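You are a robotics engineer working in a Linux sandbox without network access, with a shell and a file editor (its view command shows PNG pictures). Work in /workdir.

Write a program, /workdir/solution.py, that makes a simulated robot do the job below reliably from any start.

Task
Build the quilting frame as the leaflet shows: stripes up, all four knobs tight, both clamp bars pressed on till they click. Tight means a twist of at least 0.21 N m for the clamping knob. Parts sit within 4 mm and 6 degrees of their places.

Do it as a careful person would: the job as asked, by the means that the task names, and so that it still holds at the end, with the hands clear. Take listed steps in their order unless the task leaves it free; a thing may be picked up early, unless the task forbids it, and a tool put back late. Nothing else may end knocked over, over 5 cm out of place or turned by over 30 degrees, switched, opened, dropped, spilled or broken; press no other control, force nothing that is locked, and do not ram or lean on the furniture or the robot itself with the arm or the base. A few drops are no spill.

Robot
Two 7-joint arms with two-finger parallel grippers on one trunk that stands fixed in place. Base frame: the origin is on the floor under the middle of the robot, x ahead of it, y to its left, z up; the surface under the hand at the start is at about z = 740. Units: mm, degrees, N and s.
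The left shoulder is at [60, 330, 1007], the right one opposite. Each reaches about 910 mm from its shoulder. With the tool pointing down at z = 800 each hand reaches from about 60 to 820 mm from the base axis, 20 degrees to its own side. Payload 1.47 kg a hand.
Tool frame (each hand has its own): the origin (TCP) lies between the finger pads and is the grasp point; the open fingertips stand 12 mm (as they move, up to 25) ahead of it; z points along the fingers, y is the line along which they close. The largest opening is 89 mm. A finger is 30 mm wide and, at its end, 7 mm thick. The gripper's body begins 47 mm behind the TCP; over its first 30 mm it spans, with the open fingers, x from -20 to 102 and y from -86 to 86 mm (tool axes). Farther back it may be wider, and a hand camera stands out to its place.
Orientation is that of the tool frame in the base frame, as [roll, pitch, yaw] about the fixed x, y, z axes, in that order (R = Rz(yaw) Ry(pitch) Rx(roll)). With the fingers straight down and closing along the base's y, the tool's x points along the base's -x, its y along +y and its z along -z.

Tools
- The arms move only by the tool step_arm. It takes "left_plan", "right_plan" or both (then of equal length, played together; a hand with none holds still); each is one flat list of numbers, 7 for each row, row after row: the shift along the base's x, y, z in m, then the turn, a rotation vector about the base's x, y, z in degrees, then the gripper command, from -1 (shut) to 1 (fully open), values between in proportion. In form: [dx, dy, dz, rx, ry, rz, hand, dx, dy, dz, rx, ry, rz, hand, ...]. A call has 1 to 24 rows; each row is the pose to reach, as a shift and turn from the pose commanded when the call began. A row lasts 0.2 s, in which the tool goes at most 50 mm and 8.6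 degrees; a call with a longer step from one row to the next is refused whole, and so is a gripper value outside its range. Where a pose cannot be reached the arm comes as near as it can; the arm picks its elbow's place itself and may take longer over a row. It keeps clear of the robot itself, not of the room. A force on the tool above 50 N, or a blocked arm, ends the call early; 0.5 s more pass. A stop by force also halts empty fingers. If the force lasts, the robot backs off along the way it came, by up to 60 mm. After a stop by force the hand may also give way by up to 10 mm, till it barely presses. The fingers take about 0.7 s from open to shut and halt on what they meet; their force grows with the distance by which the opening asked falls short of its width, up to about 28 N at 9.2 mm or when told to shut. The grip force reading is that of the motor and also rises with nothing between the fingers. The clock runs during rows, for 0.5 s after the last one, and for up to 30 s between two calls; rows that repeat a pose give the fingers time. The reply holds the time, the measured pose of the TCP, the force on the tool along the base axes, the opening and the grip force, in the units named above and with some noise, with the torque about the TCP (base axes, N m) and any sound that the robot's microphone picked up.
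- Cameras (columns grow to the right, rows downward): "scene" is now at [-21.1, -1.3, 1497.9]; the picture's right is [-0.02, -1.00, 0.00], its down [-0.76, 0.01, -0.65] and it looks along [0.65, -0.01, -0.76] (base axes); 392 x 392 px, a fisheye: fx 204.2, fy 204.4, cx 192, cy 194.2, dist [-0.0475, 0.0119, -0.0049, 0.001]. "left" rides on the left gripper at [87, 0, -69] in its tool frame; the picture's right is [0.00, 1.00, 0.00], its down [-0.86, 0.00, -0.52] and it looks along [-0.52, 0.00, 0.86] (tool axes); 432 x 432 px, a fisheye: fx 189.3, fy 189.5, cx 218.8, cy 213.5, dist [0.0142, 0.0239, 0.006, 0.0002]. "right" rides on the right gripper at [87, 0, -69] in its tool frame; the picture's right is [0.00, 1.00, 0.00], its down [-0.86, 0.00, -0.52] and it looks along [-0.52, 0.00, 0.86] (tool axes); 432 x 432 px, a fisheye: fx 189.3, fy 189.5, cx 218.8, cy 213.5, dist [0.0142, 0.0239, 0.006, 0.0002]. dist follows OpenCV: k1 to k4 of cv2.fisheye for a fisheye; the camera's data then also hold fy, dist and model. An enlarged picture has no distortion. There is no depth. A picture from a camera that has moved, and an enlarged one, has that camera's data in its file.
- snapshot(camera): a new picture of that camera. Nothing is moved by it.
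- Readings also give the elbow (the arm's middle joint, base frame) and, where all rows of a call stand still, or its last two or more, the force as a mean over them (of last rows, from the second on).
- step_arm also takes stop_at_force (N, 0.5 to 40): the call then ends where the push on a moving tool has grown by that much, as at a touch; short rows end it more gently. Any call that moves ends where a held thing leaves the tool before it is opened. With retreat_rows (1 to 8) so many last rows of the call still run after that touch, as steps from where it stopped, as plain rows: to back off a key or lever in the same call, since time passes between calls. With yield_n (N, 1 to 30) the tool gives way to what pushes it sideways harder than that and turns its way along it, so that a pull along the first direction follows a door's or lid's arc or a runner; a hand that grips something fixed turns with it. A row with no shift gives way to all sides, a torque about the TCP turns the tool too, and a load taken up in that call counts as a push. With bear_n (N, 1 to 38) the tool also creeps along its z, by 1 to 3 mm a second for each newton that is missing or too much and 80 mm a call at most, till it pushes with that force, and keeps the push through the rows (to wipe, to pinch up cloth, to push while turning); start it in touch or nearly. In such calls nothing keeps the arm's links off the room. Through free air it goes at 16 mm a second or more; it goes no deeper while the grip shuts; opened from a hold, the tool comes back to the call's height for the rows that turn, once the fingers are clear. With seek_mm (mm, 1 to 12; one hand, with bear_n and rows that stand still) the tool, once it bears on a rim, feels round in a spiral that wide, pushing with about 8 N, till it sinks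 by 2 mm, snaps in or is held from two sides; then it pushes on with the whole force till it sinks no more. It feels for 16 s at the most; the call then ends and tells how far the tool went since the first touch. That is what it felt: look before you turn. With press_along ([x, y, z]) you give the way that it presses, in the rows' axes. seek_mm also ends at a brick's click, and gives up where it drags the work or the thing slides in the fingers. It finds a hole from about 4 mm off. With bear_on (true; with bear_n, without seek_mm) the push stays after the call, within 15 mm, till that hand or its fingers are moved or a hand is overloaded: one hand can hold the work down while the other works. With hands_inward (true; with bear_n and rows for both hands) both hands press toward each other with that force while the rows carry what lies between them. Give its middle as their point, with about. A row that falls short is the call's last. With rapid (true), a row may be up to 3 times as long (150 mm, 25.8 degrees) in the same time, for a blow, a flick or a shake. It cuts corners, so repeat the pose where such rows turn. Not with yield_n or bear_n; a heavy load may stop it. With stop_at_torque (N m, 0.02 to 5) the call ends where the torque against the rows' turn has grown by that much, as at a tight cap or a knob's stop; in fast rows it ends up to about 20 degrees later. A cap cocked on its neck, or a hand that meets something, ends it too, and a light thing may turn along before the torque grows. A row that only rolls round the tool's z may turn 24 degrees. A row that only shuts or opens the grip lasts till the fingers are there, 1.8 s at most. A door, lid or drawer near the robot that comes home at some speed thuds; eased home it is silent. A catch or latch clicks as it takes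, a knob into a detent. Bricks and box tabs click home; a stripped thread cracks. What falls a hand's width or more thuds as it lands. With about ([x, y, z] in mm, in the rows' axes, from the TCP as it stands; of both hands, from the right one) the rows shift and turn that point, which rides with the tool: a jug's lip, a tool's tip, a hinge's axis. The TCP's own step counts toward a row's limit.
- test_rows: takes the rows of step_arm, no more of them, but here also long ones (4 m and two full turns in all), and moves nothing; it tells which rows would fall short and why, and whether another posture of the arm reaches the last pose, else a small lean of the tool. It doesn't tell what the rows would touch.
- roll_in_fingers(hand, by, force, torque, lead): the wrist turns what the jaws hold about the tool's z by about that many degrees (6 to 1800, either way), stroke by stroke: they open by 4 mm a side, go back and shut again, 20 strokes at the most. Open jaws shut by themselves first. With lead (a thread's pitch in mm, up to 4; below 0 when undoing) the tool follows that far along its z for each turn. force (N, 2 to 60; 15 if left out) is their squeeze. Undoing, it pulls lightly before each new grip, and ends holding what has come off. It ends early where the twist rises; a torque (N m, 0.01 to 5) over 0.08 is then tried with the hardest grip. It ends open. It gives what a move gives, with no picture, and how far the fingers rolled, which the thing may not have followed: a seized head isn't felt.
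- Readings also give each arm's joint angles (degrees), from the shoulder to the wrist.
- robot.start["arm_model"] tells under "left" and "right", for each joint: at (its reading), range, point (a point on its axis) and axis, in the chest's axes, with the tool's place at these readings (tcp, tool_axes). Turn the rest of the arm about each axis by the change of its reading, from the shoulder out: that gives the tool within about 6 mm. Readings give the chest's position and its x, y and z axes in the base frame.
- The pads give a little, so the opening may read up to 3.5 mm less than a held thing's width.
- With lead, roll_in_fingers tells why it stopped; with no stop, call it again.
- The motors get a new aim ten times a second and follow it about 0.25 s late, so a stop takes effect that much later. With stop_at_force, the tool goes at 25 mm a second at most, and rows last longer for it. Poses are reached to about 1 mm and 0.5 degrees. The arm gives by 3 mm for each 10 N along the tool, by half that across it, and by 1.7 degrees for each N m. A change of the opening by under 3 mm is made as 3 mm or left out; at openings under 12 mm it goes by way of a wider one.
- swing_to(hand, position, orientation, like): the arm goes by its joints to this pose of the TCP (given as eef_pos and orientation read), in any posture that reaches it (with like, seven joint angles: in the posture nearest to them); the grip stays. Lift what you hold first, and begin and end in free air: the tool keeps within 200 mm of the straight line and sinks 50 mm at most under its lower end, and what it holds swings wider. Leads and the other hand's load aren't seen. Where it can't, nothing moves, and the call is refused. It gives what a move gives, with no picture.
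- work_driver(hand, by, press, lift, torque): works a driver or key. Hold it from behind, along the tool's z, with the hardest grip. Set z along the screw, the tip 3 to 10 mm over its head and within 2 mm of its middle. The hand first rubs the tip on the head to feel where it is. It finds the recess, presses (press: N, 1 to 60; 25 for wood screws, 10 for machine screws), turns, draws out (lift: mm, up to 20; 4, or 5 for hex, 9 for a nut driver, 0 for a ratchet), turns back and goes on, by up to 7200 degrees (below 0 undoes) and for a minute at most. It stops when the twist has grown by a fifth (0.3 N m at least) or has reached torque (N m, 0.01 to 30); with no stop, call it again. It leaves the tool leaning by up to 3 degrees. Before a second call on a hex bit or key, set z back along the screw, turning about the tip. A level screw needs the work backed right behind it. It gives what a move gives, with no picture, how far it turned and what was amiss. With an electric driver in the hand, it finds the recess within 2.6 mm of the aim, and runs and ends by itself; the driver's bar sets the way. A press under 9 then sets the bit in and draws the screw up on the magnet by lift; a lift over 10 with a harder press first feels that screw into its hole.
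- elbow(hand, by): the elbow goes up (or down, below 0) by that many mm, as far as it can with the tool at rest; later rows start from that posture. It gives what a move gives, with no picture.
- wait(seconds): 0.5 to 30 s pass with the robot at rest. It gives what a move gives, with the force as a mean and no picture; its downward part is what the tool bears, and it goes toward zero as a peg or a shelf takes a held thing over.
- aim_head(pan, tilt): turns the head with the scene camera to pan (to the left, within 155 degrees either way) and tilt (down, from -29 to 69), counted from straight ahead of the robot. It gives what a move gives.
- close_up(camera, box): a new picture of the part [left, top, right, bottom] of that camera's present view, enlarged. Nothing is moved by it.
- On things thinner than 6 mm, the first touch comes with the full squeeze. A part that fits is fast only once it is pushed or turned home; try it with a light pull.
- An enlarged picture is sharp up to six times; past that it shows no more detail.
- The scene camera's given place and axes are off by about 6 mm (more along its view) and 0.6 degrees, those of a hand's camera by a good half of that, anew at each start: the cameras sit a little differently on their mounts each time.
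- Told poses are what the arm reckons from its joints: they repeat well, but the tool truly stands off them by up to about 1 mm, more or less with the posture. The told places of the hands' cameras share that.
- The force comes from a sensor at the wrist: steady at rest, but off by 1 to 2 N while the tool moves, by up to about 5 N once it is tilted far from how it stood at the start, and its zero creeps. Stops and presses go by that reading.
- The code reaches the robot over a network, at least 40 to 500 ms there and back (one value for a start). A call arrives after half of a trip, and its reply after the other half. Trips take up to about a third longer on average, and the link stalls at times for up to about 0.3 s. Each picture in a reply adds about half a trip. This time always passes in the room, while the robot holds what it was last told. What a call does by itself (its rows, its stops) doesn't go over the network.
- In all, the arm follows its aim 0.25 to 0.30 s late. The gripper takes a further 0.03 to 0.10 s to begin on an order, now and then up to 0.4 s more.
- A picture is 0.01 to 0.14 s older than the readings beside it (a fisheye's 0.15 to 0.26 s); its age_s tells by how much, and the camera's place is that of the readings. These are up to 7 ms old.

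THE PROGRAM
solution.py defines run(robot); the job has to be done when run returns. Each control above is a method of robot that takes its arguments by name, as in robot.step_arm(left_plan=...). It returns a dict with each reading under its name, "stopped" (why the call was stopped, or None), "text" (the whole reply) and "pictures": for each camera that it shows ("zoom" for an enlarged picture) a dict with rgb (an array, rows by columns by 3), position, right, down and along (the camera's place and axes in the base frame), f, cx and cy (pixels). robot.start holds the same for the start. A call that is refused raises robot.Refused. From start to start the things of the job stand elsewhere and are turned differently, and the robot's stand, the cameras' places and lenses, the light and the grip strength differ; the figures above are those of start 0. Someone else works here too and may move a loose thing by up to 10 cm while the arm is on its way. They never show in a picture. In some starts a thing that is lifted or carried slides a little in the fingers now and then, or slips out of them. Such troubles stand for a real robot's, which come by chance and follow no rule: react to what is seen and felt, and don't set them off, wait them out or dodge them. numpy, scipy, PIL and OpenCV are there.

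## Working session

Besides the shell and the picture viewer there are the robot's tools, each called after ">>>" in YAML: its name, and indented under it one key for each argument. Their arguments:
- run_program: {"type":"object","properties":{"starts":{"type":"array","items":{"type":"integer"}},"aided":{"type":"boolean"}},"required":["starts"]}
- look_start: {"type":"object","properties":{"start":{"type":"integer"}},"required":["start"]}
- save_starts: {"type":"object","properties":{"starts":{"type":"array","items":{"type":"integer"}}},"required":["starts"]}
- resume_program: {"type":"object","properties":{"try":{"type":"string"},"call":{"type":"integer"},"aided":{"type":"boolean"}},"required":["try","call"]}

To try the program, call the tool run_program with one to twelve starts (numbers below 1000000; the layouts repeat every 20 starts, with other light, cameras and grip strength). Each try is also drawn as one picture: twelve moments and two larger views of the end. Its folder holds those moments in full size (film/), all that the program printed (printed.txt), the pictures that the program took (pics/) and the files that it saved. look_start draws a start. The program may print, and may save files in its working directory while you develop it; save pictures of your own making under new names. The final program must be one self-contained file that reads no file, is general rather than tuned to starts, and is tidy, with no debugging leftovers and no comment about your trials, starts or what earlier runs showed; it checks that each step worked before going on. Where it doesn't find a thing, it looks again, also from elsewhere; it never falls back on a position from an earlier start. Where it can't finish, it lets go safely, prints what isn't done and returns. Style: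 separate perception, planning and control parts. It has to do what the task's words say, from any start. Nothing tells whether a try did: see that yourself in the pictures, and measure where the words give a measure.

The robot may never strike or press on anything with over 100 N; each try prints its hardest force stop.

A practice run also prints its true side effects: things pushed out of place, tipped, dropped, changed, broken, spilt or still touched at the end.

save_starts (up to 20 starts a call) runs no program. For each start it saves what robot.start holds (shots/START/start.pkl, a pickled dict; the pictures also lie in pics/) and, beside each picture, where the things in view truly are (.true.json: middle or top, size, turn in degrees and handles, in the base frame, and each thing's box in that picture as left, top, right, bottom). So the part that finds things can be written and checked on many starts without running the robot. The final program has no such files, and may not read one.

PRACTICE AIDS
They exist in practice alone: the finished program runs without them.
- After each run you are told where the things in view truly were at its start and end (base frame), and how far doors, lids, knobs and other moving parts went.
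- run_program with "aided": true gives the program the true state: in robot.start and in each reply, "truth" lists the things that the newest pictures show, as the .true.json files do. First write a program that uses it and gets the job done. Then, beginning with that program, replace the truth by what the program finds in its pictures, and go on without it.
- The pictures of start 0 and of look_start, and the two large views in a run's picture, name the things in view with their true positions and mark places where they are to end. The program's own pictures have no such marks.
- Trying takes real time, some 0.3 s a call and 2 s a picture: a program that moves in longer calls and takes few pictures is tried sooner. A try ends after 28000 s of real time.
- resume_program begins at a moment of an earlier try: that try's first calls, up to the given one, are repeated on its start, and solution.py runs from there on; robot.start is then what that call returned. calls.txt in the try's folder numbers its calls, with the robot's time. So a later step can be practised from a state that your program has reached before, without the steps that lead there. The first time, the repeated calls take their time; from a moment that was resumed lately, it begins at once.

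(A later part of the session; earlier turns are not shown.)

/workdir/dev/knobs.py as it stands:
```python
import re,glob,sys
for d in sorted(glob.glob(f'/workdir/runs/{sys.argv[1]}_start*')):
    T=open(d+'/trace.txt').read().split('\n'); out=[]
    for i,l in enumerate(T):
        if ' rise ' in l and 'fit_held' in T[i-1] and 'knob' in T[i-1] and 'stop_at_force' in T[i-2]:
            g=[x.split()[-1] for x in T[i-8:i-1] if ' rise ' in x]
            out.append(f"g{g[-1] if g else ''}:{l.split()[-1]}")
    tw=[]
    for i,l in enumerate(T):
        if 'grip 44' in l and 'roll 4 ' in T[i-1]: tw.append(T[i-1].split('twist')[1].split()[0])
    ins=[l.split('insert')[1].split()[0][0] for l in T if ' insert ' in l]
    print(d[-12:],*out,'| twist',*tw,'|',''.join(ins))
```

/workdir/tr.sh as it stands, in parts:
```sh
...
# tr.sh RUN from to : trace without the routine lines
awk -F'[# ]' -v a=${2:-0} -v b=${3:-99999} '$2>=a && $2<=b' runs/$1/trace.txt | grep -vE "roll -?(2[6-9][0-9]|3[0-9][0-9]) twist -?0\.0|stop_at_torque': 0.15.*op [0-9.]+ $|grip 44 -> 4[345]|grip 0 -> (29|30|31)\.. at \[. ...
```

```bash
cd /workdir; python3 dev/knobs.py 026 | cut -c1-200; f(){ awk -F'[# ]' -v a=$2 -v b=$3 '$2>=a && $2<=b' runs/$1/trace.txt | grep -vE "support|choose_release|sits" | sed -E "s/\{'stop_at_force': ([0-9.]+)\}/feel\1/; s/; the commanded.*//; s/stopped in row/STOP/; s/ +/ /g; s/ T \[.*\] op/ op/" | cut -c1-170; }; f 026_start115 392 480
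```

```text
026_start100 g0.2:7.3 g0.0:7.3 g-0.2:7.4 g0.1:7.4 | twist 0.42 0.45 0.36 0.44 0.52 | TTTTTTTTTTTTFTT
026_start101 g-0.4:7.3 g-0.1:7.4 g0.2:7.5 g0.2:7.5 | twist 0.39 0.42 0.35 0.43 | TTTFTTTTTTTTTFFTT
026_start102 g0.1:7.5 g0.3:7.4 g0.3:7.5 g-0.2:7.3 | twist 0.49 0.35 0.39 0.47 | TTTFTTTTTTTTTTFFFFT
026_start106 g0.3:7.2 g0.4:7.4 g0.6:7.8 g0.1:7.4 | twist 0.41 0.40 0.44 0.41 | TTTTTTTTTTTTTT
026_start108 g0.6:7.2 g0.4:7.9 g0.5:7.6 g-0.0:7.3 | twist 0.46 0.47 0.42 0.38 | TTTFTTTTTTTTTFFFTT
026_start109 g0.0:7.3 g0.2:7.6 g0.3:7.2 g0.3:7.5 | twist 0.23 0.40 0.40 0.19 0.53 0.42 | TTTTTTTTTTTTTFFFT
026_start111 g0.1:7.5 g0.1:7.9 g0.5:7.3 g0.3:7.8 | twist 0.46 0.35 0.41 0.40 | TTTFTTTTTTTTTTT
026_start113 g1.6:7.2 g0.0:7.5 g0.4:7.3 g-0.5:7.7 | twist 0.45 0.49 0.45 0.44 | TTTTTTTTTTTTTT
026_start115 g0.2:7.5 g0.4:8.5 g2.0:7.3 g0.2:7.6 g0.1:7.6 | twist 0.47 0.48 0.44 0.44 | TTTFFFTTTTTTTTTTTFFFFT
026_start117 g0.1:7.5 g0.3:7.6 g0.1:7.6 g-0.0:7.3 | twist 0.42 0.44 0.40 0.41 | TTTTTTTTTTTTTT
026_start118 g0.5:7.4 g0.2:7.4 g0.5:10.0 g0.1:10.1 g0.2:10.0 g0.1:7.3 g0.1:7.6 | twist 0.40 0.42 0.43 0.50 | TTTTTTTTTTFFFTTTT
026_start119 g1.4:7.6 g-2.2:7.2 g0.2:7.7 g-0.3:7.5 | twist 0.46 0.45 0.31 0.41 0.42 | FTTTTTTTTTTTTTT
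#392 t677 grip 0 -> 30.7 at [ 495. -185.5 884. ] lean 0 j7 -159.3 
#393 t682 {'stop_at_torque': 0.15} [494.8, -185.6, 882.9] F [-1.0, -1.7, 0.9] op 30.7 
#393 t682 roll 319 twist 0.03 j7 159.7 
#394 t683 grip 44 -> 43.5 at [ 494.8 -185.6 882.9] lean 0 j7 159.1 
#396 t688 roll -320 twist 0.00 j7 -159.4 
#397 t690 grip 0 -> 30.4 at [ 494.5 -185.3 883.9] lean 0 j7 -159.2 
#398 t695 {'stop_at_torque': 0.15} [494.7, -185.3, 882.6] F [-2.2, -0.6, 0.6] op 30.1 
#398 t695 roll 319 twist 0.03 j7 159.4 
#399 t696 grip 44 -> 44.0 at [ 494.6 -185.4 882.6] lean 0 j7 159.5 
#401 t702 roll -320 twist 0.01 j7 -159.5 
#402 t703 grip 0 -> 30.7 at [ 495.5 -185.6 884. ] lean 0 j7 -159.3 
#403 t707 {'stop_at_torque': 0.15} [495.1, -185.7, 882.6] F [-1.1, -1.1, 0.7] op 30.7 
#403 t707 roll 319 twist 0.03 j7 159.8 
#404 t709 grip 44 -> 43.5 at [ 495.1 -185.6 882.6] lean 0 j7 159.1 
#406 t714 roll -319 twist 0.01 j7 -159.0 
#407 t716 grip 0 -> 30.7 at [ 495. -185.3 884.6] lean 0 j7 -158.8 
#408 t720 {'stop_at_torque': 0.15} [494.8, -185.3, 883.3] F [-1.2, 0.0, 1.1] op 30.7 
#408 t720 roll 319 twist 0.03 j7 159.3 
#409 t721 grip 44 -> 43.5 at [ 494.8 -185.3 883.3] lean 0 j7 159.2 
#411 t727 roll -319 twist 0.02 j7 -159.3 
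#412 t728 grip 0 -> 30.1 at [ 495. -185.1 884.2] lean 0 j7 -159.3 
#413 t734 {'stop_at_torque': 0.15} [493.6, -185.3, 883.3] F [-1.1, -0.9, 1.2] op 30.1 STOP 15 (right hand): the torque grew by the amount asked
#413 t734 roll 319 twist -0.25 j7 110.2 
#414 t735 roll 4 twist 0.29 j7 113.1 
#415 t736 roll 4 twist 0.31 j7 116.8 
#416 t737 roll 4 twist 0.46 j7 120.8 
#417 t738 roll 4 twist 0.47 j7 124.4 
#418 t740 grip 44 -> 44.0 at [ 493.3 -185.4 883.3] lean 0 j7 125.5 
#420 t742 fit_frame 0.92 moved [ 0.9 0.5 -0. ] base at [564. -69. 759.] tilt 0.0 err [ 0. 2. -0.] truetilt 0 
#420 t742 rise 0.8 
#420 t742 confirm >>> Fitted knob 
#420 t742 next_task ===== left knob [411.4 96.3 752.6] -> [ 72. -115.] 
#423 t752 swing [-36.1 -23.2 -0.1 121.1 0.1 81.9 -0.2] at [ 350.1 -542.4 1080.4] 
#423 t752 withdraw park 
#429 t761 pin_down 0.92 knob at [410.8 95.9 756.2] tilt 1.6 err [-0.2 -0.1 0.2] truetilt 0 
#429 t761 fit_resting knob at [411. 95.6 756.5] tilt 0.0 err [ 0. -0.4 0.5] truetilt 0 
#433 t768 fit_resting knob at [410.9 95.6 756.5] tilt 0.0 err [-0.1 -0.4 0.5] truetilt 0 
#434 t772 feel4 [411.3, 95.5, 778.9] F [0.0, -0.1, 0.2] op 47.2 
#435 t773 grip 0 -> 30.4 at [411.4 95.4 779.1] lean 0 j7 40.5 
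#437 t776 fit_held 0.96 moved [-0.5 0.3 -0. ] [ 0. -0.7 -0. ] knob at [410.5 94.9 786.7] tilt 0.7 err [-0.5 -1.1 -0.3] truetilt 0 
#441 t782 fit_frame 0.81 moved [-0.7 3.6 -0. ] base at [564.8 -72.6 759. ] tilt 0.0 err [ 0.8 -1.6 -0. ] truetilt 0 
#441 t782 sight_seat [-0.6 -0.7 -0. -0. 0. -0. ] 
#444 t789 feel4 [490.3, -1.6, 884.4] F [0.1, 0.0, 0.4] op 30.4 STOP 8 (left hand): FORCE
#444 t789 rise 0.4 
#446 t790 fit_held 0.99 moved [-2.3 -0.2 -2.6] [ 0.3 -1.8 2.8] knob at [490.2 -4.1 888.4] tilt 2.0 err [ 0.2 -3.1 -1.6] truetilt 1 
#449 t796 feel4 [489.4, 43.7, 890.4] F [0.1, 0.0, 0.6] op 30.1 STOP 8 (left hand): FORCE
#450 t796 fit_held 0.99 moved [-0.6 -0.1 -0.1] [-0.1 -0. 0. ] knob at [490.1 40.9 870. ] tilt 0.4 err [ 1.1 -4.1 -2. ] truetilt 3 
#450 t796 rise 8.5 
#451 t803 {'stop_at_torque': 0.2} [490.4, 38.5, 890.5] F [-0.4, 0.0, 3.0] op 30.1 
#452 t807 {'stop_at_torque': 0.2} [487.6, 42.5, 890.6] F [0.4, 0.4, 2.8] op 30.1 
#452 t807 roll 305 twist 0.01 j7 -141.0 
#452 t807 insert True (0, 0) 
#453 t808 grip 48 -> 48.0 at [487.1 42.7 889.2] lean 3 j7 -141.2 
#455 t814 roll -300 twist 0.01 j7 138.7 
#456 t815 grip 0 -> 7.7 at [490.3 41.6 883.6] lean 0 j7 138.5 
#457 t816 grip 44 -> 44.0 at [490.3 41.6 883.6] lean 0 j7 138.5 
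#457 t816 >>> Setback: the fingers did not close on the knob.
#459 t818 test: left hand would fall short: row 17, 18, 19, 20, 21, 22, 23, 24 (row 17: joint 7 at its end (1 is at the shoulder); short by 1.0 mm and 82.0 degrees; anoth
#462 t826 swing [ 17. -23.4 0.6 121.2 0.4 82.3 -0.4] at [ 400. 220. 1080.2] 
#462 t826 withdraw way 
#467 t834 fit_frame 0.88 moved [ 0.5 -0.1 -0.5] base at [564.3 -72.5 759. ] tilt 0.0 err [ 0.3 -1.5 -0. ] truetilt 0 
#467 t834 rise 1.6 
#467 t834 rise -0.0 
#467 t834 inspect done 
#467 t834 next_task ===== left knob [490.6 41.6 870.2] -> [ 72. -115.] 
#474 t848 pin_down 0.00 knob at [473. -10.2 830.1] tilt 105.7 err [ 76. -94.2 69.1] truetilt 47 
#474 t848 >>> Setback: a knob is not where it was.
#479 t858 fit_frame 0.88 moved [ 0. -0.1 -0. ] base at [564.3 -72.4 759. ] tilt 0.0 err [ 0.3 -1.4 -0. ] truetilt 0 
#479 t858 rise 1.4 
#479 t858 rise 0.7 
#479 t858 inspect done 
#480 t858 test: left hand would fall short: row 21, 22, 23, 24 (row 21: joint 7 at its end (1 is at the shoulder); short by 1.0 mm and 90.0 degrees; another posture of th
```

```bash
cd /workdir && for r in 102 108 109 115 101; do echo == $r; awk '/=====.*clamp bar/{p=1} p' runs/026_start$r/trace.txt | grep -E "=====|fit_held|insert|rise|sight_seat \[|fit_frame|grip 0 -> (19|20|21)" | awk '/insert/{print b1; print b2; print b3; print b4; print b5; print b6; print} {b1=b2;b2=b3;b3=b4;b4=b5;b5=b6;b6=$0}' | sed -E "s/ +/ /g; s/clamp bar at//; s/truetilt/tt/; s/^#([0-9]+) t[0-9]+/\1/" | cut -c1-140 | awk '{printf "%s%s", $0, (/insert|fit_held|fit_frame/ ? "\n" : " | ")}'; done | head -130
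```

```text
== 102
657 fit_frame 0.64 moved [0.3 1.5 0.4] base at [ 569.6 -126.3 759. ] tilt 0.0 err [-0.4 -1.3 0. ] tt 0 
657 sight_seat [ 0.7 0.2 0.2 0. -0. -0. ]  | 660 rise 9.7  | 663 fit_held 1.00 moved [ 1.3 -1.4 -0.1] [ 0.1 -1.4 -0.1]  [ 640.4 -134.3 886.7] tilt 1.3 err [-0.6 -0.3 -0.3] tt 1 
668 fit_held 1.00 moved [-0.3 0.2 -0.1] [ 0.1 -0.2 -0.1]  [ 641.9 -128.1 856.5] tilt 0.4 err [-1.1 -1.1 -0.5] tt 1 
668 rise 1.9  | 668 insert True (0, 0) 
704 fit_frame 0.91 moved [ 0.1 -2.1 -0.2] base at [ 569.9 -124.9 759. ] tilt 0.0 err [-0.1 0.1 0. ] tt 0 
704 sight_seat [ 0.2 -0.1 0. 0. -0. 0.1]  | 707 rise 6.9  | 710 fit_held 1.00 moved [-0.3 0.3 0. ] [0.1 0.4 0.1]  [ 497.5 -135.5 886.7] tilt 0.3 err [-1.5 0.5 -0.3] tt 1 
715 fit_held 1.00 moved [ 0.3 -0.2 0. ] [ 0. -0. 0.1]  [ 497.6 -124.3 861.4] tilt 0.3 err [-0.4 0.7 -0.6] tt 1 
715 rise 6.5  | 716 insert False (0, 0) 
721 fit_frame 0.90 moved [-0.3 -0.2 0.1] base at [ 570.2 -124.7 759. ] tilt 0.0 err [0.2 0.3 0. ] tt 0 
721 sight_seat [ 0.1 -0.2 -0. 0. -0. 0.2]  | 724 rise 7.9  | 727 fit_held 1.00 moved [-0. 0.1 0.1] [0.1 0.2 0. ]  [ 497.5 -134. 887.5] tilt 0.4 err [-1.5 1. 0.5] tt 1 
732 fit_held 1.00 moved [-0. -0. 0.] [ 0. -0.3 -0. ]  [ 497.7 -124.4 861.5] tilt 0.4 err [-1.3 0.6 -0.5] tt 1 
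732 rise 6.9  | 733 insert False (0, 0) 
738 fit_frame 0.91 moved [ 0. -0.1 -0. ] base at [ 570.1 -124.6 759. ] tilt 0.0 err [-0.9 0.4 0. ] tt 0 
738 sight_seat [ 0.1 -0.1 0. 0. -0. 0.1]  | 741 rise 7.8  | 744 fit_held 1.00 moved [-0.2 -0.1 0. ] [0. 0.1 0. ]  [ 498.2 -133.5 887. ] tilt 0.3 err [-0.8 0.5 -0. ] tt 1 
749 fit_held 1.00 moved [ 0.2 -0. 0. ] [ 0. -0.1 -0.1]  [ 497.7 -124.3 861.2] tilt 0.3 err [-1.3 0.7 0.2] tt 0 
749 rise 6.2  | 750 insert False (1.3, 0) 
755 fit_frame 0.91 moved [-0.4 0.1 -0. ] base at [ 570.5 -124.7 759. ] tilt 0.0 err [-0.5 0.3 0. ] tt 0 
755 sight_seat [ 0.1 -0.1 0. 0. -0. 0.1]  | 758 rise 8.0  | 761 fit_held 1.00 moved [-0. 0.3 0.1] [0. 0.1 0. ]  [ 497.9 -134.3 886.6] tilt 0.4 err [-1.1 0.7 -0.4] tt 0 
766 fit_held 1.00 moved [ 0.4 -0.2 0.1] [ 0. -0.1 -0. ]  [ 498.5 -123. 862.9] tilt 0.1 err [-1.5 0. -0.1] tt 0 
766 rise 8.1  | 767 insert False (-1.3, 0) 
772 fit_frame 0.91 moved [ 0.5 0.3 -0.1] base at [ 569.9 -125. 759. ] tilt 0.0 err [-1.1 -0. 0. ] tt 0 
772 sight_seat [ 0.2 -0.1 0. 0. -0. 0.1]  | 775 rise 7.8  | 778 fit_held 1.00 moved [-0.4 -0. 0.1] [0. 0.2 0. ]  [ 498.1 -133.2 886.7] tilt 0.2 err [-0.9 0.8 -0.3] tt 0 
783 fit_held 1.00 moved [-0.3 0.2 0.1] [ 0. 0. -0.1]  [ 497.3 -124.2 856.8] tilt 0.2 err [-0.7 0.8 -0.2] tt 0 
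783 rise 1.9  | 783 insert True (0, 1.3) 
== 108
739 fit_frame 0.94 moved [-1.6 2.1 0.3] base at [530.1 -25.1 759. ] tilt 0.0 err [ 1.1 -2.1 -0. ] tt 0 
739 sight_seat [ 0. -0. 0.2 0. -0. 0. ]  | 742 rise 9.4  | 745 fit_held 0.94 moved [ 0.6 -0.9 -0.1] [ 0. -1.1 -0. ]  [600. -32.4 886.9] tilt 1.0 err [ 2. -0.4 -0.1] tt 1 
750 fit_held 1.00 moved [ 0.6 -0.4 -0.1] [ 0.1 -0.3 0.1]  [601.5 -24.9 863.5] tilt 0.6 err [1.5 0.1 0.5] tt 1 
750 rise 9.2  | 751 insert False (0, 0) 
756 fit_frame 0.93 moved [ 0.1 0.1 -0. ] base at [530. -25.2 759. ] tilt 0.0 err [ 1. -2.2 -0. ] tt 0 
756 sight_seat [ 0. -0. 0.2 0. -0. 0. ]  | 759 rise 9.4  | 762 fit_held 0.95 moved [ 0.9 0.1 -0. ] [ 0. -1.2 -0.1]  [602.1 -34. 887.1] tilt 0.8 err [ 1.1 1. -0.9] tt 2 
767 fit_held 1.00 moved [-3. 0.1 -2. ] [1.2 2.3 0.1]  [602.1 -28.4 865.4] tilt 2.0 err [ 2.1 -2.4 0.4] tt 2 
767 rise 12.5  | 768 insert False (0, 0) 
773 fit_frame 0.93 moved [-0. -0.1 0.1] base at [530. -25.1 759. ] tilt 0.0 err [ 1. -2.1 -0. ] tt 0 
773 sight_seat [ 0. -0.1 0.2 0. 0. -0. ]  | 776 rise 8.4  | 779 fit_held 1.00 moved [-0.9 -0.3 -0. ] [-0. -0.3 -0. ]  [601.9 -35.5 887.1] tilt 0.3 err [ 1.9 -1.5 0.1] tt 0 
784 fit_held 1.00 moved [ 0.3 0.1 -0. ] [-0. 0.2 0.1]  [601.3 -23.4 863.4] tilt 0.1 err [ 1.3 -2.4 0.4] tt 0 
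784 rise 8.5  | 785 insert False (1.3, 0) 
790 fit_frame 0.93 moved [-0.2 -0.1 -0.1] base at [530.3 -25. 759. ] tilt 0.0 err [ 1.3 -2. -0. ] tt 0 
790 sight_seat [ 0.1 -0.1 0.2 0. 0. -0. ]  | 793 rise 8.1  | 796 fit_held 1.00 moved [ 0.7 0. -0. ] [-0. -0.1 0. ]  [602.7 -34.9 887. ] tilt 0.3 err [ 1.7 -1.9 0. ] tt 1 
801 fit_held 1.00 moved [ 0.1 -0.2 -0. ] [-0. -0.1 -0. ]  [601.8 -25.4 856.7] tilt 0.3 err [ 1.8 -1.4 -0.3] tt 0 
801 rise 1.9  | 801 insert True (-1.3, 0) 
836 fit_frame 0.88 moved [ 1.7 -2.4 -0.2] base at [528.3 -22.5 759. ] tilt 0.0 err [-0.7 0.5 -0. ] tt 0 
836 sight_seat [ 0.2 0. 0.2 0. -0. 0. ]  | 839 rise 8.4  | 842 fit_held 1.00 moved [0.2 0.1 0.1] [ 0. -0.5 0. ]  [457.8 -35. 887. ] tilt 0.5 err [-1.2 -0. -0. ] tt 2 
847 fit_held 1.00 moved [-0.1 0.4 -0. ] [ 0. -0.2 0. ]  [455.4 -22.6 858. ] tilt 0.3 err [-1.6 0.4 0. ] tt 2 
847 rise 3.3  | 847 insert True (0, 0) 
== 109
698 fit_frame 0.85 moved [0.9 0.4 0.1] base at [ 516.2 -102.5 759. ] tilt 0.0 err [0.2 0.5 0. ] tt 0 
698 sight_seat [-0.1 0.1 0.1 0. -0. 0. ]  | 701 rise 9.0  | 704 fit_held 1.00 moved [ 1.1 -1.5 -0.1] [ 0. -0.5 0.2]  [ 586.8 -113.7 886.9] tilt 0.5 err [-0.2 -0.7 -0.1] tt 1 
709 fit_held 1.00 moved [-0.2 0.5 -0. ] [ 0. 0.1 -0.1]  [ 588.4 -104.9 856.8] tilt 0.4 err [-0.6 0.1 -0.2] tt 1 
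709 rise 2.2  | 709 insert True (0, 0) 
743 fit_frame 0.83 moved [-0.6 -2.4 -0.3] base at [ 516.9 -102. 759. ] tilt 0.0 err [-0.1 1. 0. ] tt 0 
743 sight_seat [-0.1 -0.2 0.1 0. -0. 0. ]  | 746 rise 8.9  | 749 fit_held 1.00 moved [-0.1 0.4 -0.1] [-0. -0.7 0.1]  [ 443.6 -112.5 886.3] tilt 0.5 err [-0.4 1.5 -0.7] tt 1 
754 fit_held 0.99 moved [-0.1 0.1 -0.1] [-0. -0.3 0.1]  [444.5 -99.3 862.9] tilt 0.3 err [-0.5 1.7 -1.1] tt 1 
754 rise 8.2  | 755 insert False (0, 0) 
759 fit_frame 0.84 moved [ 0.2 0.1 -0. ] base at [ 516.6 -102.1 759. ] tilt 0.0 err [-0.4 0.9 0. ] tt 0 
759 sight_seat [-0.1 -0.1 0.1 0. -0. 0.1]  | 762 rise 8.6  | 765 fit_held 1.00 moved [ 0.1 -0.1 -0.1] [-0. 0.1 0. ]  [ 444.5 -109.4 887.1] tilt 0.1 err [-0.5 1.6 -0.9] tt 1 
770 fit_held 1.00 moved [-0. -0.1 -0.1] [-0. -0.2 -0.1]  [444.3 -98.8 860.9] tilt 0.2 err [-0.7 1.2 -1.1] tt 1 
770 rise 6.1  | 771 insert False (0, 0) 
775 fit_frame 0.83 moved [ 0.2 0.1 -0. ] base at [ 516.4 -102.2 759. ] tilt 0.0 err [-0.6 0.8 0. ] tt 0 
775 sight_seat [-0.1 -0.1 0.1 0. -0. 0.1]  | 778 rise 8.1  | 781 fit_held 1.00 moved [-0.1 0.3 -0.1] [-0. 0.4 0. ]  [ 443.8 -109.5 887.6] tilt 0.3 err [-0.2 1.5 -0.4] tt 1 
786 fit_held 0.98 moved [ 0.1 0.1 -0. ] [-0. -0.3 -0. ]  [ 444.4 -100.9 862.9] tilt 0.3 err [-0.6 1.1 -1.1] tt 1 
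786 rise 8.3  | 787 insert False (1.3, 0) 
791 fit_frame 0.85 moved [-0.1 -0.1 0. ] base at [ 516.5 -102.1 759. ] tilt 0.0 err [-0.5 0.9 0. ] tt 0 
791 sight_seat [-0.1 -0.1 0.1 0. -0. 0.1]  | 794 rise 8.1  | 797 fit_held 1.00 moved [-0.2 -0.3 -0.1] [-0. 0.1 0. ]  [ 443.9 -109.1 886.8] tilt 0.2 err [-0.1 0.9 -1.2] tt 1 
802 fit_held 1.00 moved [ 0.2 0. -0.1] [ 0. -0. -0.1]  [444. -98.8 856.3] tilt 0.4 err [-1. 1.2 -0.7] tt 1 
802 rise 1.6  | 802 insert True (-1.3, 0) 
== 115
764 fit_frame 0.89 moved [-1.1 -1. 0.6] base at [566.3 -71. 759. ] tilt 0.0 err [ 1.3 -0. -0. ] tt 0 
764 sight_seat [ 0.1 -0.1 0.2 0. 0. 0. ]  | 767 rise 8.4  | 770 fit_held 1.00 moved [ 0.5 1. -0.1] [ 0. -0.9 -0.1]  [638.5 -80.5 887.2] tilt 1.0 err [1.5 2.5 0.2] tt 1 
775 fit_held 1.00 moved [-0.7 -0. -0. ] [0.1 0.1 0. ]  [638.2 -68.8 857.9] tilt 0.1 err [ 1.2 1.2 -0.1] tt 2 
775 rise 3.0  | 775 insert True (0, 0) 
841 fit_frame 0.90 moved [ 0.9 -0.5 -0.5] base at [565.2 -70.9 759. ] tilt 0.0 err [ 0.2 0.1 -0. ] tt 0 
841 sight_seat [ 0. -0. 0. 0. -0. -0.]  | 844 rise 8.7  | 847 fit_held 1.00 moved [ 0.2 -0.2 -0.1] [ 0.1 -0.7 -0.1]  [494.7 -83.4 887.3] tilt 0.5 err [-0.3 -0.4 0.3] tt 2 
852 fit_held 1.00 moved [-0.1 -0. -0. ] [0.1 0.3 0. ]  [493.4 -71.7 863.5] tilt 0.2 err [-0.6 -0.7 0.5] tt 2 
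852 rise 8.6  | 853 insert False (0, 0) 
858 fit_frame 0.90 moved [-0.2 0.2 0. ] base at [565.3 -71.1 759. ] tilt 0.0 err [ 0.3 -0.1 -0. ] tt 0 
858 sight_seat [ 0.1 -0. 0. 0. -0. -0. ]  | 861 rise 8.6  | 864 fit_held 1.00 moved [ 0.2 0.1 -0.1] [ 0.1 -0.6 -0. ]  [493.4 -81.8 886.7] tilt 0.3 err [-0.6 -0.8 -0.3] tt 2 
869 fit_held 1.00 moved [ 0. -0.4 -0.1] [ 0.1 -0.1 -0. ]  [493.3 -73. 862.1] tilt 0.3 err [-0.7 -1. 0.1] tt 2 
869 rise 7.5  | 870 insert False (0, 0) 
875 fit_frame 0.89 moved [-0.2 -0.2 -0. ] base at [565.5 -70.9 759. ] tilt 0.0 err [ 0.5 0.1 -0. ] tt 0 
875 sight_seat [-0. -0. 0.1 0. -0. 0. ]  | 878 rise 8.1  | 881 fit_held 1.00 moved [-0.2 -0.1 -0.1] [ 0.1 -0.1 0. ]  [494.3 -81.3 887. ] tilt 0.1 err [ 0.3 -0.3 -1. ] tt 2 
886 fit_held 1.00 moved [ 0.6 0.2 -0.1] [ 0. -0.1 -0. ]  [493.4 -74.4 862.8] tilt 0.5 err [-0.6 -0.4 -0.2] tt 2 
886 rise 8.3  | 887 insert False (1.3, 0) 
892 fit_frame 0.91 moved [ 0.4 0.3 -0. ] base at [565.1 -71.3 759. ] tilt 0.0 err [ 0.1 -0.3 -0. ] tt 0 
892 sight_seat [ 0.1 -0. 0. 0. -0. -0. ]  | 895 rise 8.5  | 898 fit_held 1.00 moved [-0.4 -0.2 -0.1] [ 0. -0.2 0. ]  [493.4 -81.7 887.1] tilt 0.2 err [ 0.4 -0.7 -0.9] tt 1 
903 fit_held 1.00 moved [-0.3 0.2 -0.1] [ 0.1 0. -0.1]  [492.6 -70.6 863.4] tilt 0.3 err [-0.4 -0.6 -0.6] tt 2 
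903 rise 8.7  | 904 insert False (-1.3, 0) 
909 fit_frame 0.91 moved [-0.1 0. -0. ] base at [565.2 -71.3 759. ] tilt 0.0 err [ 0.2 -0.3 -0. ] tt 0 
909 sight_seat [-0. 0.1 0.1 0. -0. -0. ]  | 912 rise 8.2  | 915 fit_held 1.00 moved [ 0.1 -0.2 -0.1] [0. 0.1 0.1]  [493.7 -82. 886.9] tilt 0.1 err [-0.3 0. -1.1] tt 1 
920 fit_held 1.00 moved [ 0.1 0.3 -0.1] [ 0. -0.5 -0. ]  [492.5 -72.8 856.7] tilt 0.5 err [-0.5 -0.8 -1.3] tt 1 
920 rise 2.3  | 920 insert True (0, 1.3) 
== 101
673 fit_frame 0.93 moved [-0.1 1.2 0.1] base at [438.1 -67.1 759. ] tilt 0.0 err [ 0.1 -1.1 0. ] tt 0 
673 sight_seat [ 0.1 -0. 0.2 0. -0. 0.1]  | 676 rise 8.9  | 679 fit_held 0.94 moved [0.8 0.6 0.2] [-0. -1. 0.1]  [510.2 -78.9 887. ] tilt 1.1 err [1.2 1.1 0. ] tt 2 
684 fit_held 0.99 moved [-0.7 -0.2 0.1] [-0. -0.5 0. ]  [509.8 -70.6 863.6] tilt 0.4 err [ 1.8 0.4 -0.4] tt 3 
684 rise 9.0  | 685 insert False (0, 0) 
690 fit_frame 0.93 moved [0.1 0.7 0.3] base at [438. -67.8 759. ] tilt 0.0 err [ 0. -1.8 0. ] tt 0 
690 sight_seat [ 0.1 -0. 0.1 0. -0. 0. ]  | 693 rise 9.0  | 696 fit_held 0.97 moved [ 0.2 -0.1 0.2] [-0. -0.8 0. ]  [510. -80.4 886.9] tilt 0.7 err [ 1. 0.6 -1.1] tt 3 
701 fit_held 0.94 moved [-0.1 0. -0. ] [ 0. -0.2 -0.1]  [509.7 -71. 863.3] tilt 0.6 err [ 0.7 1. -1.7] tt 3 
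701 rise 9.0  | 702 insert False (0, 0) 
707 fit_frame 0.92 moved [-0.3 -0.5 -0.2] base at [438.4 -67.3 759. ] tilt 0.0 err [ 0.4 -1.3 0. ] tt 0 
707 sight_seat [ 0.2 -0. 0.2 0. -0. 0. ]  | 710 rise 9.3  | 713 fit_held 0.84 moved [ 0.2 -0.3 0.3] [ 0. -1.2 -0.2]  [509.3 -80.6 886.9] tilt 0.8 err [ 1.3 1.4 -3.1] tt 3 
718 fit_held 0.84 moved [-1.2 0.2 -0.1] [ 0.1 0.4 -0. ]  [510.3 -69.8 857.1] tilt 0.0 err [ 1.3 0.2 -2.9] tt 4 
718 rise 2.1  | 718 insert True (1.3, 0) 
753 fit_frame 0.87 moved [-0.5 -2.5 -0.3] base at [438.9 -65. 759. ] tilt 0.0 err [0.9 0. 0. ] tt 0 
753 sight_seat [ 0.4 -0. 0.2 0. 0. -0. ]  | 756 rise 9.0  | 759 fit_held 1.00 moved [ 0.4 0.2 -0.1] [ 0. -0.8 0.1]  [365.6 -75. 887.3] tilt 0.9 err [ 0.6 -0. 0.3] tt 1 
764 fit_held 1.00 moved [ 0.2 0.2 -0. ] [ 0. -0. -0.1]  [366.3 -62.4 856.9] tilt 0.1 err [ 0.3 -0.4 -0.1] tt 1 
764 rise 2.1  | 764 insert True (0, 0) 
```

```bash
cd /workdir; ls; wc -l src/*.py; cat mk.sh; grep -n "def insert" -A110 src/d_control.py
```

```text
__pycache__
brief.sh
dev
m0.png
m1.png
mk.sh
pics
runs
shots
solution.py
src
src_023
start0
tr.sh
truths.py
  344 src/a_geometry.py
  514 src/b_perception.py
  486 src/c_planning.py
  727 src/d_control.py
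 2071 total
#!/bin/bash
cd /workdir; cat src/a_geometry.py src/b_perception.py src/c_planning.py src/d_control.py "$@" > solution.py; python3 -m py_compile solution.py && wc -l solution.py
595:    def insert(self, release, aim):
596-        """Lowers the held part into its slot; tells whether it went in."""
597-        arm, slot, scene = self.arm, release.slot, self.scene
598-        spin, planned = inverse(scene.seat(slot)) @ release.tool @ arm.load.pose, arm.load.pose
599-        slot.fast = False
600-        seat = self.sight_seat(slot, release.tool)
601-        if slot.perch:
602-            self.gauge(slot, release.tool)
603-        self.watch_load()
604-        if displacement(slot.kind.shape, planned, arm.load.pose) > 5:
605-            return False
606-        tool = seat @ spin @ inverse(arm.load.pose) @ shift(*aim, 0)
607-        self.travel(raised(tool, slot.entry + 6))
608-        depth_to_enter = max(slot.entry - 5, slot.stop)
609-        arm.feel(raised(tool, depth_to_enter if depth_to_enter > slot.stop + 3 else slot.stop - 3), 4)
610-        self.watch_load()
611-        lowest = slot.stop - 1 if slot.kind is KNOB else -np.inf
612-        if not lowest < scene.rise(slot, arm.pose @ arm.load.pose) < (slot.entry + depth_to_enter) / 2 + 0.4:
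613-            arm.move(raised(arm.pose, 16), 8)
614-            return False
615-        if slot.kind is KNOB:
616-            arm.roll(arm.room_to_roll(1), 8, arm.load.pose @ DOWN, stop_at_torque=0.2)
617-        elif depth_to_enter > slot.stop + 3:
618-            arm.feel(raised(arm.pose, -1 - scene.rise(slot, arm.pose @ arm.load.pose)), 6)
619-        return True
620-
621-    def gauge(self, slot, tool):
622-        """Touches the held part down on the rail beside its guide, which tells how deep it sits in the fingers."""
623-        arm, scene = self.arm, self.scene
624-        beside = shift(*scene.base.pose[:3, :3] @ slot.perch) @ tool
625-        self.travel(raised(beside, 14))
626-        if not any(arm.feel(raised(beside, -beyond), 4) for beyond in (6, 14)):
627-            raise Setback(f"the {slot.kind.name} did not meet the rail")
628-        part = arm.pose @ arm.load.pose
629-        arm.load.pose = inverse(arm.pose) @ raised(part, slot.perch[2] - scene.rise(slot, part))
630-        arm.move(raised(arm.pose, 24), 12)
631-
632-    def secure(self, part, slot):
633-        """Brings a part that has entered its slot home."""
634-        if slot.fast and self.scene.rise(slot, part.pose) < SEATED:
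635-            return
636-        if part.kind is KNOB:
637-            self.screw_down(part, slot)
638-        elif part.kind is BAR:
639-            self.press_down(part, slot, 36, (0, -50, 50))
640-        elif self.scene.rise(slot, part.pose) > SEATED:
641-            self.press_down(part, slot, 12, (0,))
642-        slot.fast = part.kind in (KNOB, BAR)
643-        self.clicks.clear()
644-
645-    def screw_down(self, knob, slot):
646-        """Turns a knob on its stud, stroke by stroke, till it is tight."""
647-        arm, seat = self.arm, self.scene.seat(slot)
648-        place = np.r_[knob.position[:2], seat[2, 3] + fingertip(30) - 2.5]
649-        if length(arm.pose[:3, 3] - place) > 20:
650-            self.travel(tool_pose(place + 40 * Z, outward_yaw(arm.side, place)), 44)
651-        for _ in range(12):
652-            arm.move(tool_pose(place, coordinates(arm.aim)[6]), 10)
653-            arm.roll(-arm.room_to_roll(-1), 23)
654-            slack = arm.twist
655-            arm.grip(0)
656-            if not 26 < arm.opening < 34:
657-                arm.grip(44)
658-                raise Setback("the fingers did not close on the knob")
659-            firm = 0
660-            if arm.roll(arm.room_to_roll(1), stop_at_torque=0.15):
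661-                for _ in range(min(20, int(arm.room_to_roll(1) / 4))):
662-                    arm.roll(4)
663-                    firm = firm + 1 if arm.twist - slack > TIGHT else 0
664-                    if firm == 2:
665-                        break
666-            arm.grip(44)
667-            if firm == 2:
668-                knob.pose = placed(knob.pose, [*place[:2], seat[2, 3]])
669-                return
670-        raise Setback("the knob does not get tight")
671-
672-    def press_down(self, part, slot, force, offsets):
673-        """Presses on a part with the closed fingertips, at one place after another till it clicks."""
674-        arm, seat = self.arm, self.scene.seat(slot)
675-        top, rise = part.kind.shape.points[:, 2].max() + fingertip(0), self.scene.rise(slot, part.pose)
676-        yaw = min((heading(seat[:3, 0]) + half for half in (0, 180)),
677-                  key=lambda yaw: abs(wrap(yaw - coordinates(arm.pose)[6])))
678-        for offset in offsets:
679-            tool = tool_pose(carry(seat, [offset, 0, top]), yaw)
680-            above = raised(tool, rise + 12)
681-            arm.move(raised(arm.pose, max((above - arm.pose)[2, 3], 0)))
682-            self.travel(above, 0)
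683-            if not arm.feel(raised(tool, -6), 4):
684-                raise Setback(f"the fingertips did not meet the {part.kind.name}")
685-            arm.follow([arm.aim] * 12, bear_n=force)
686-            arm.aim = arm.pose
687-            arm.move(above)
688-            if self.clicks:
689-                break
690-        if part.kind is BAR and not self.clicks:
691-            raise Setback("the clamp bar does not click")
692-        part.pose = raised(part.pose, -rise)
693-
694-    def confirm(self, part, slot):
695-        """Looks whether a part sits in its slot, from above it and if need be from beside it."""
696-        arm, scene, views = self.arm, self.scene, []
697-        arm.move(raised(arm.pose, max(part.shape.points[:, 2].max() + 55 - arm.pose[2, 3], 0)))
698-        if arm.asked == 0:
699-            arm.grip(LOOKING_OPENING)
700-        above = arm.aim
701-        for aside in (0, 60, -60):
702-            if aside == 0 or self.try_travel(raised(above, 25) @ shift(0, aside, 0)):
703-                views += arm.close_ups(part.shape.points, 20)
704-                if self.locate_frame(views, slot.kind.shape.at(scene.seat(slot)).solids) and self.sits(views, slot):
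705-                    scene.loose.remove(part)
```

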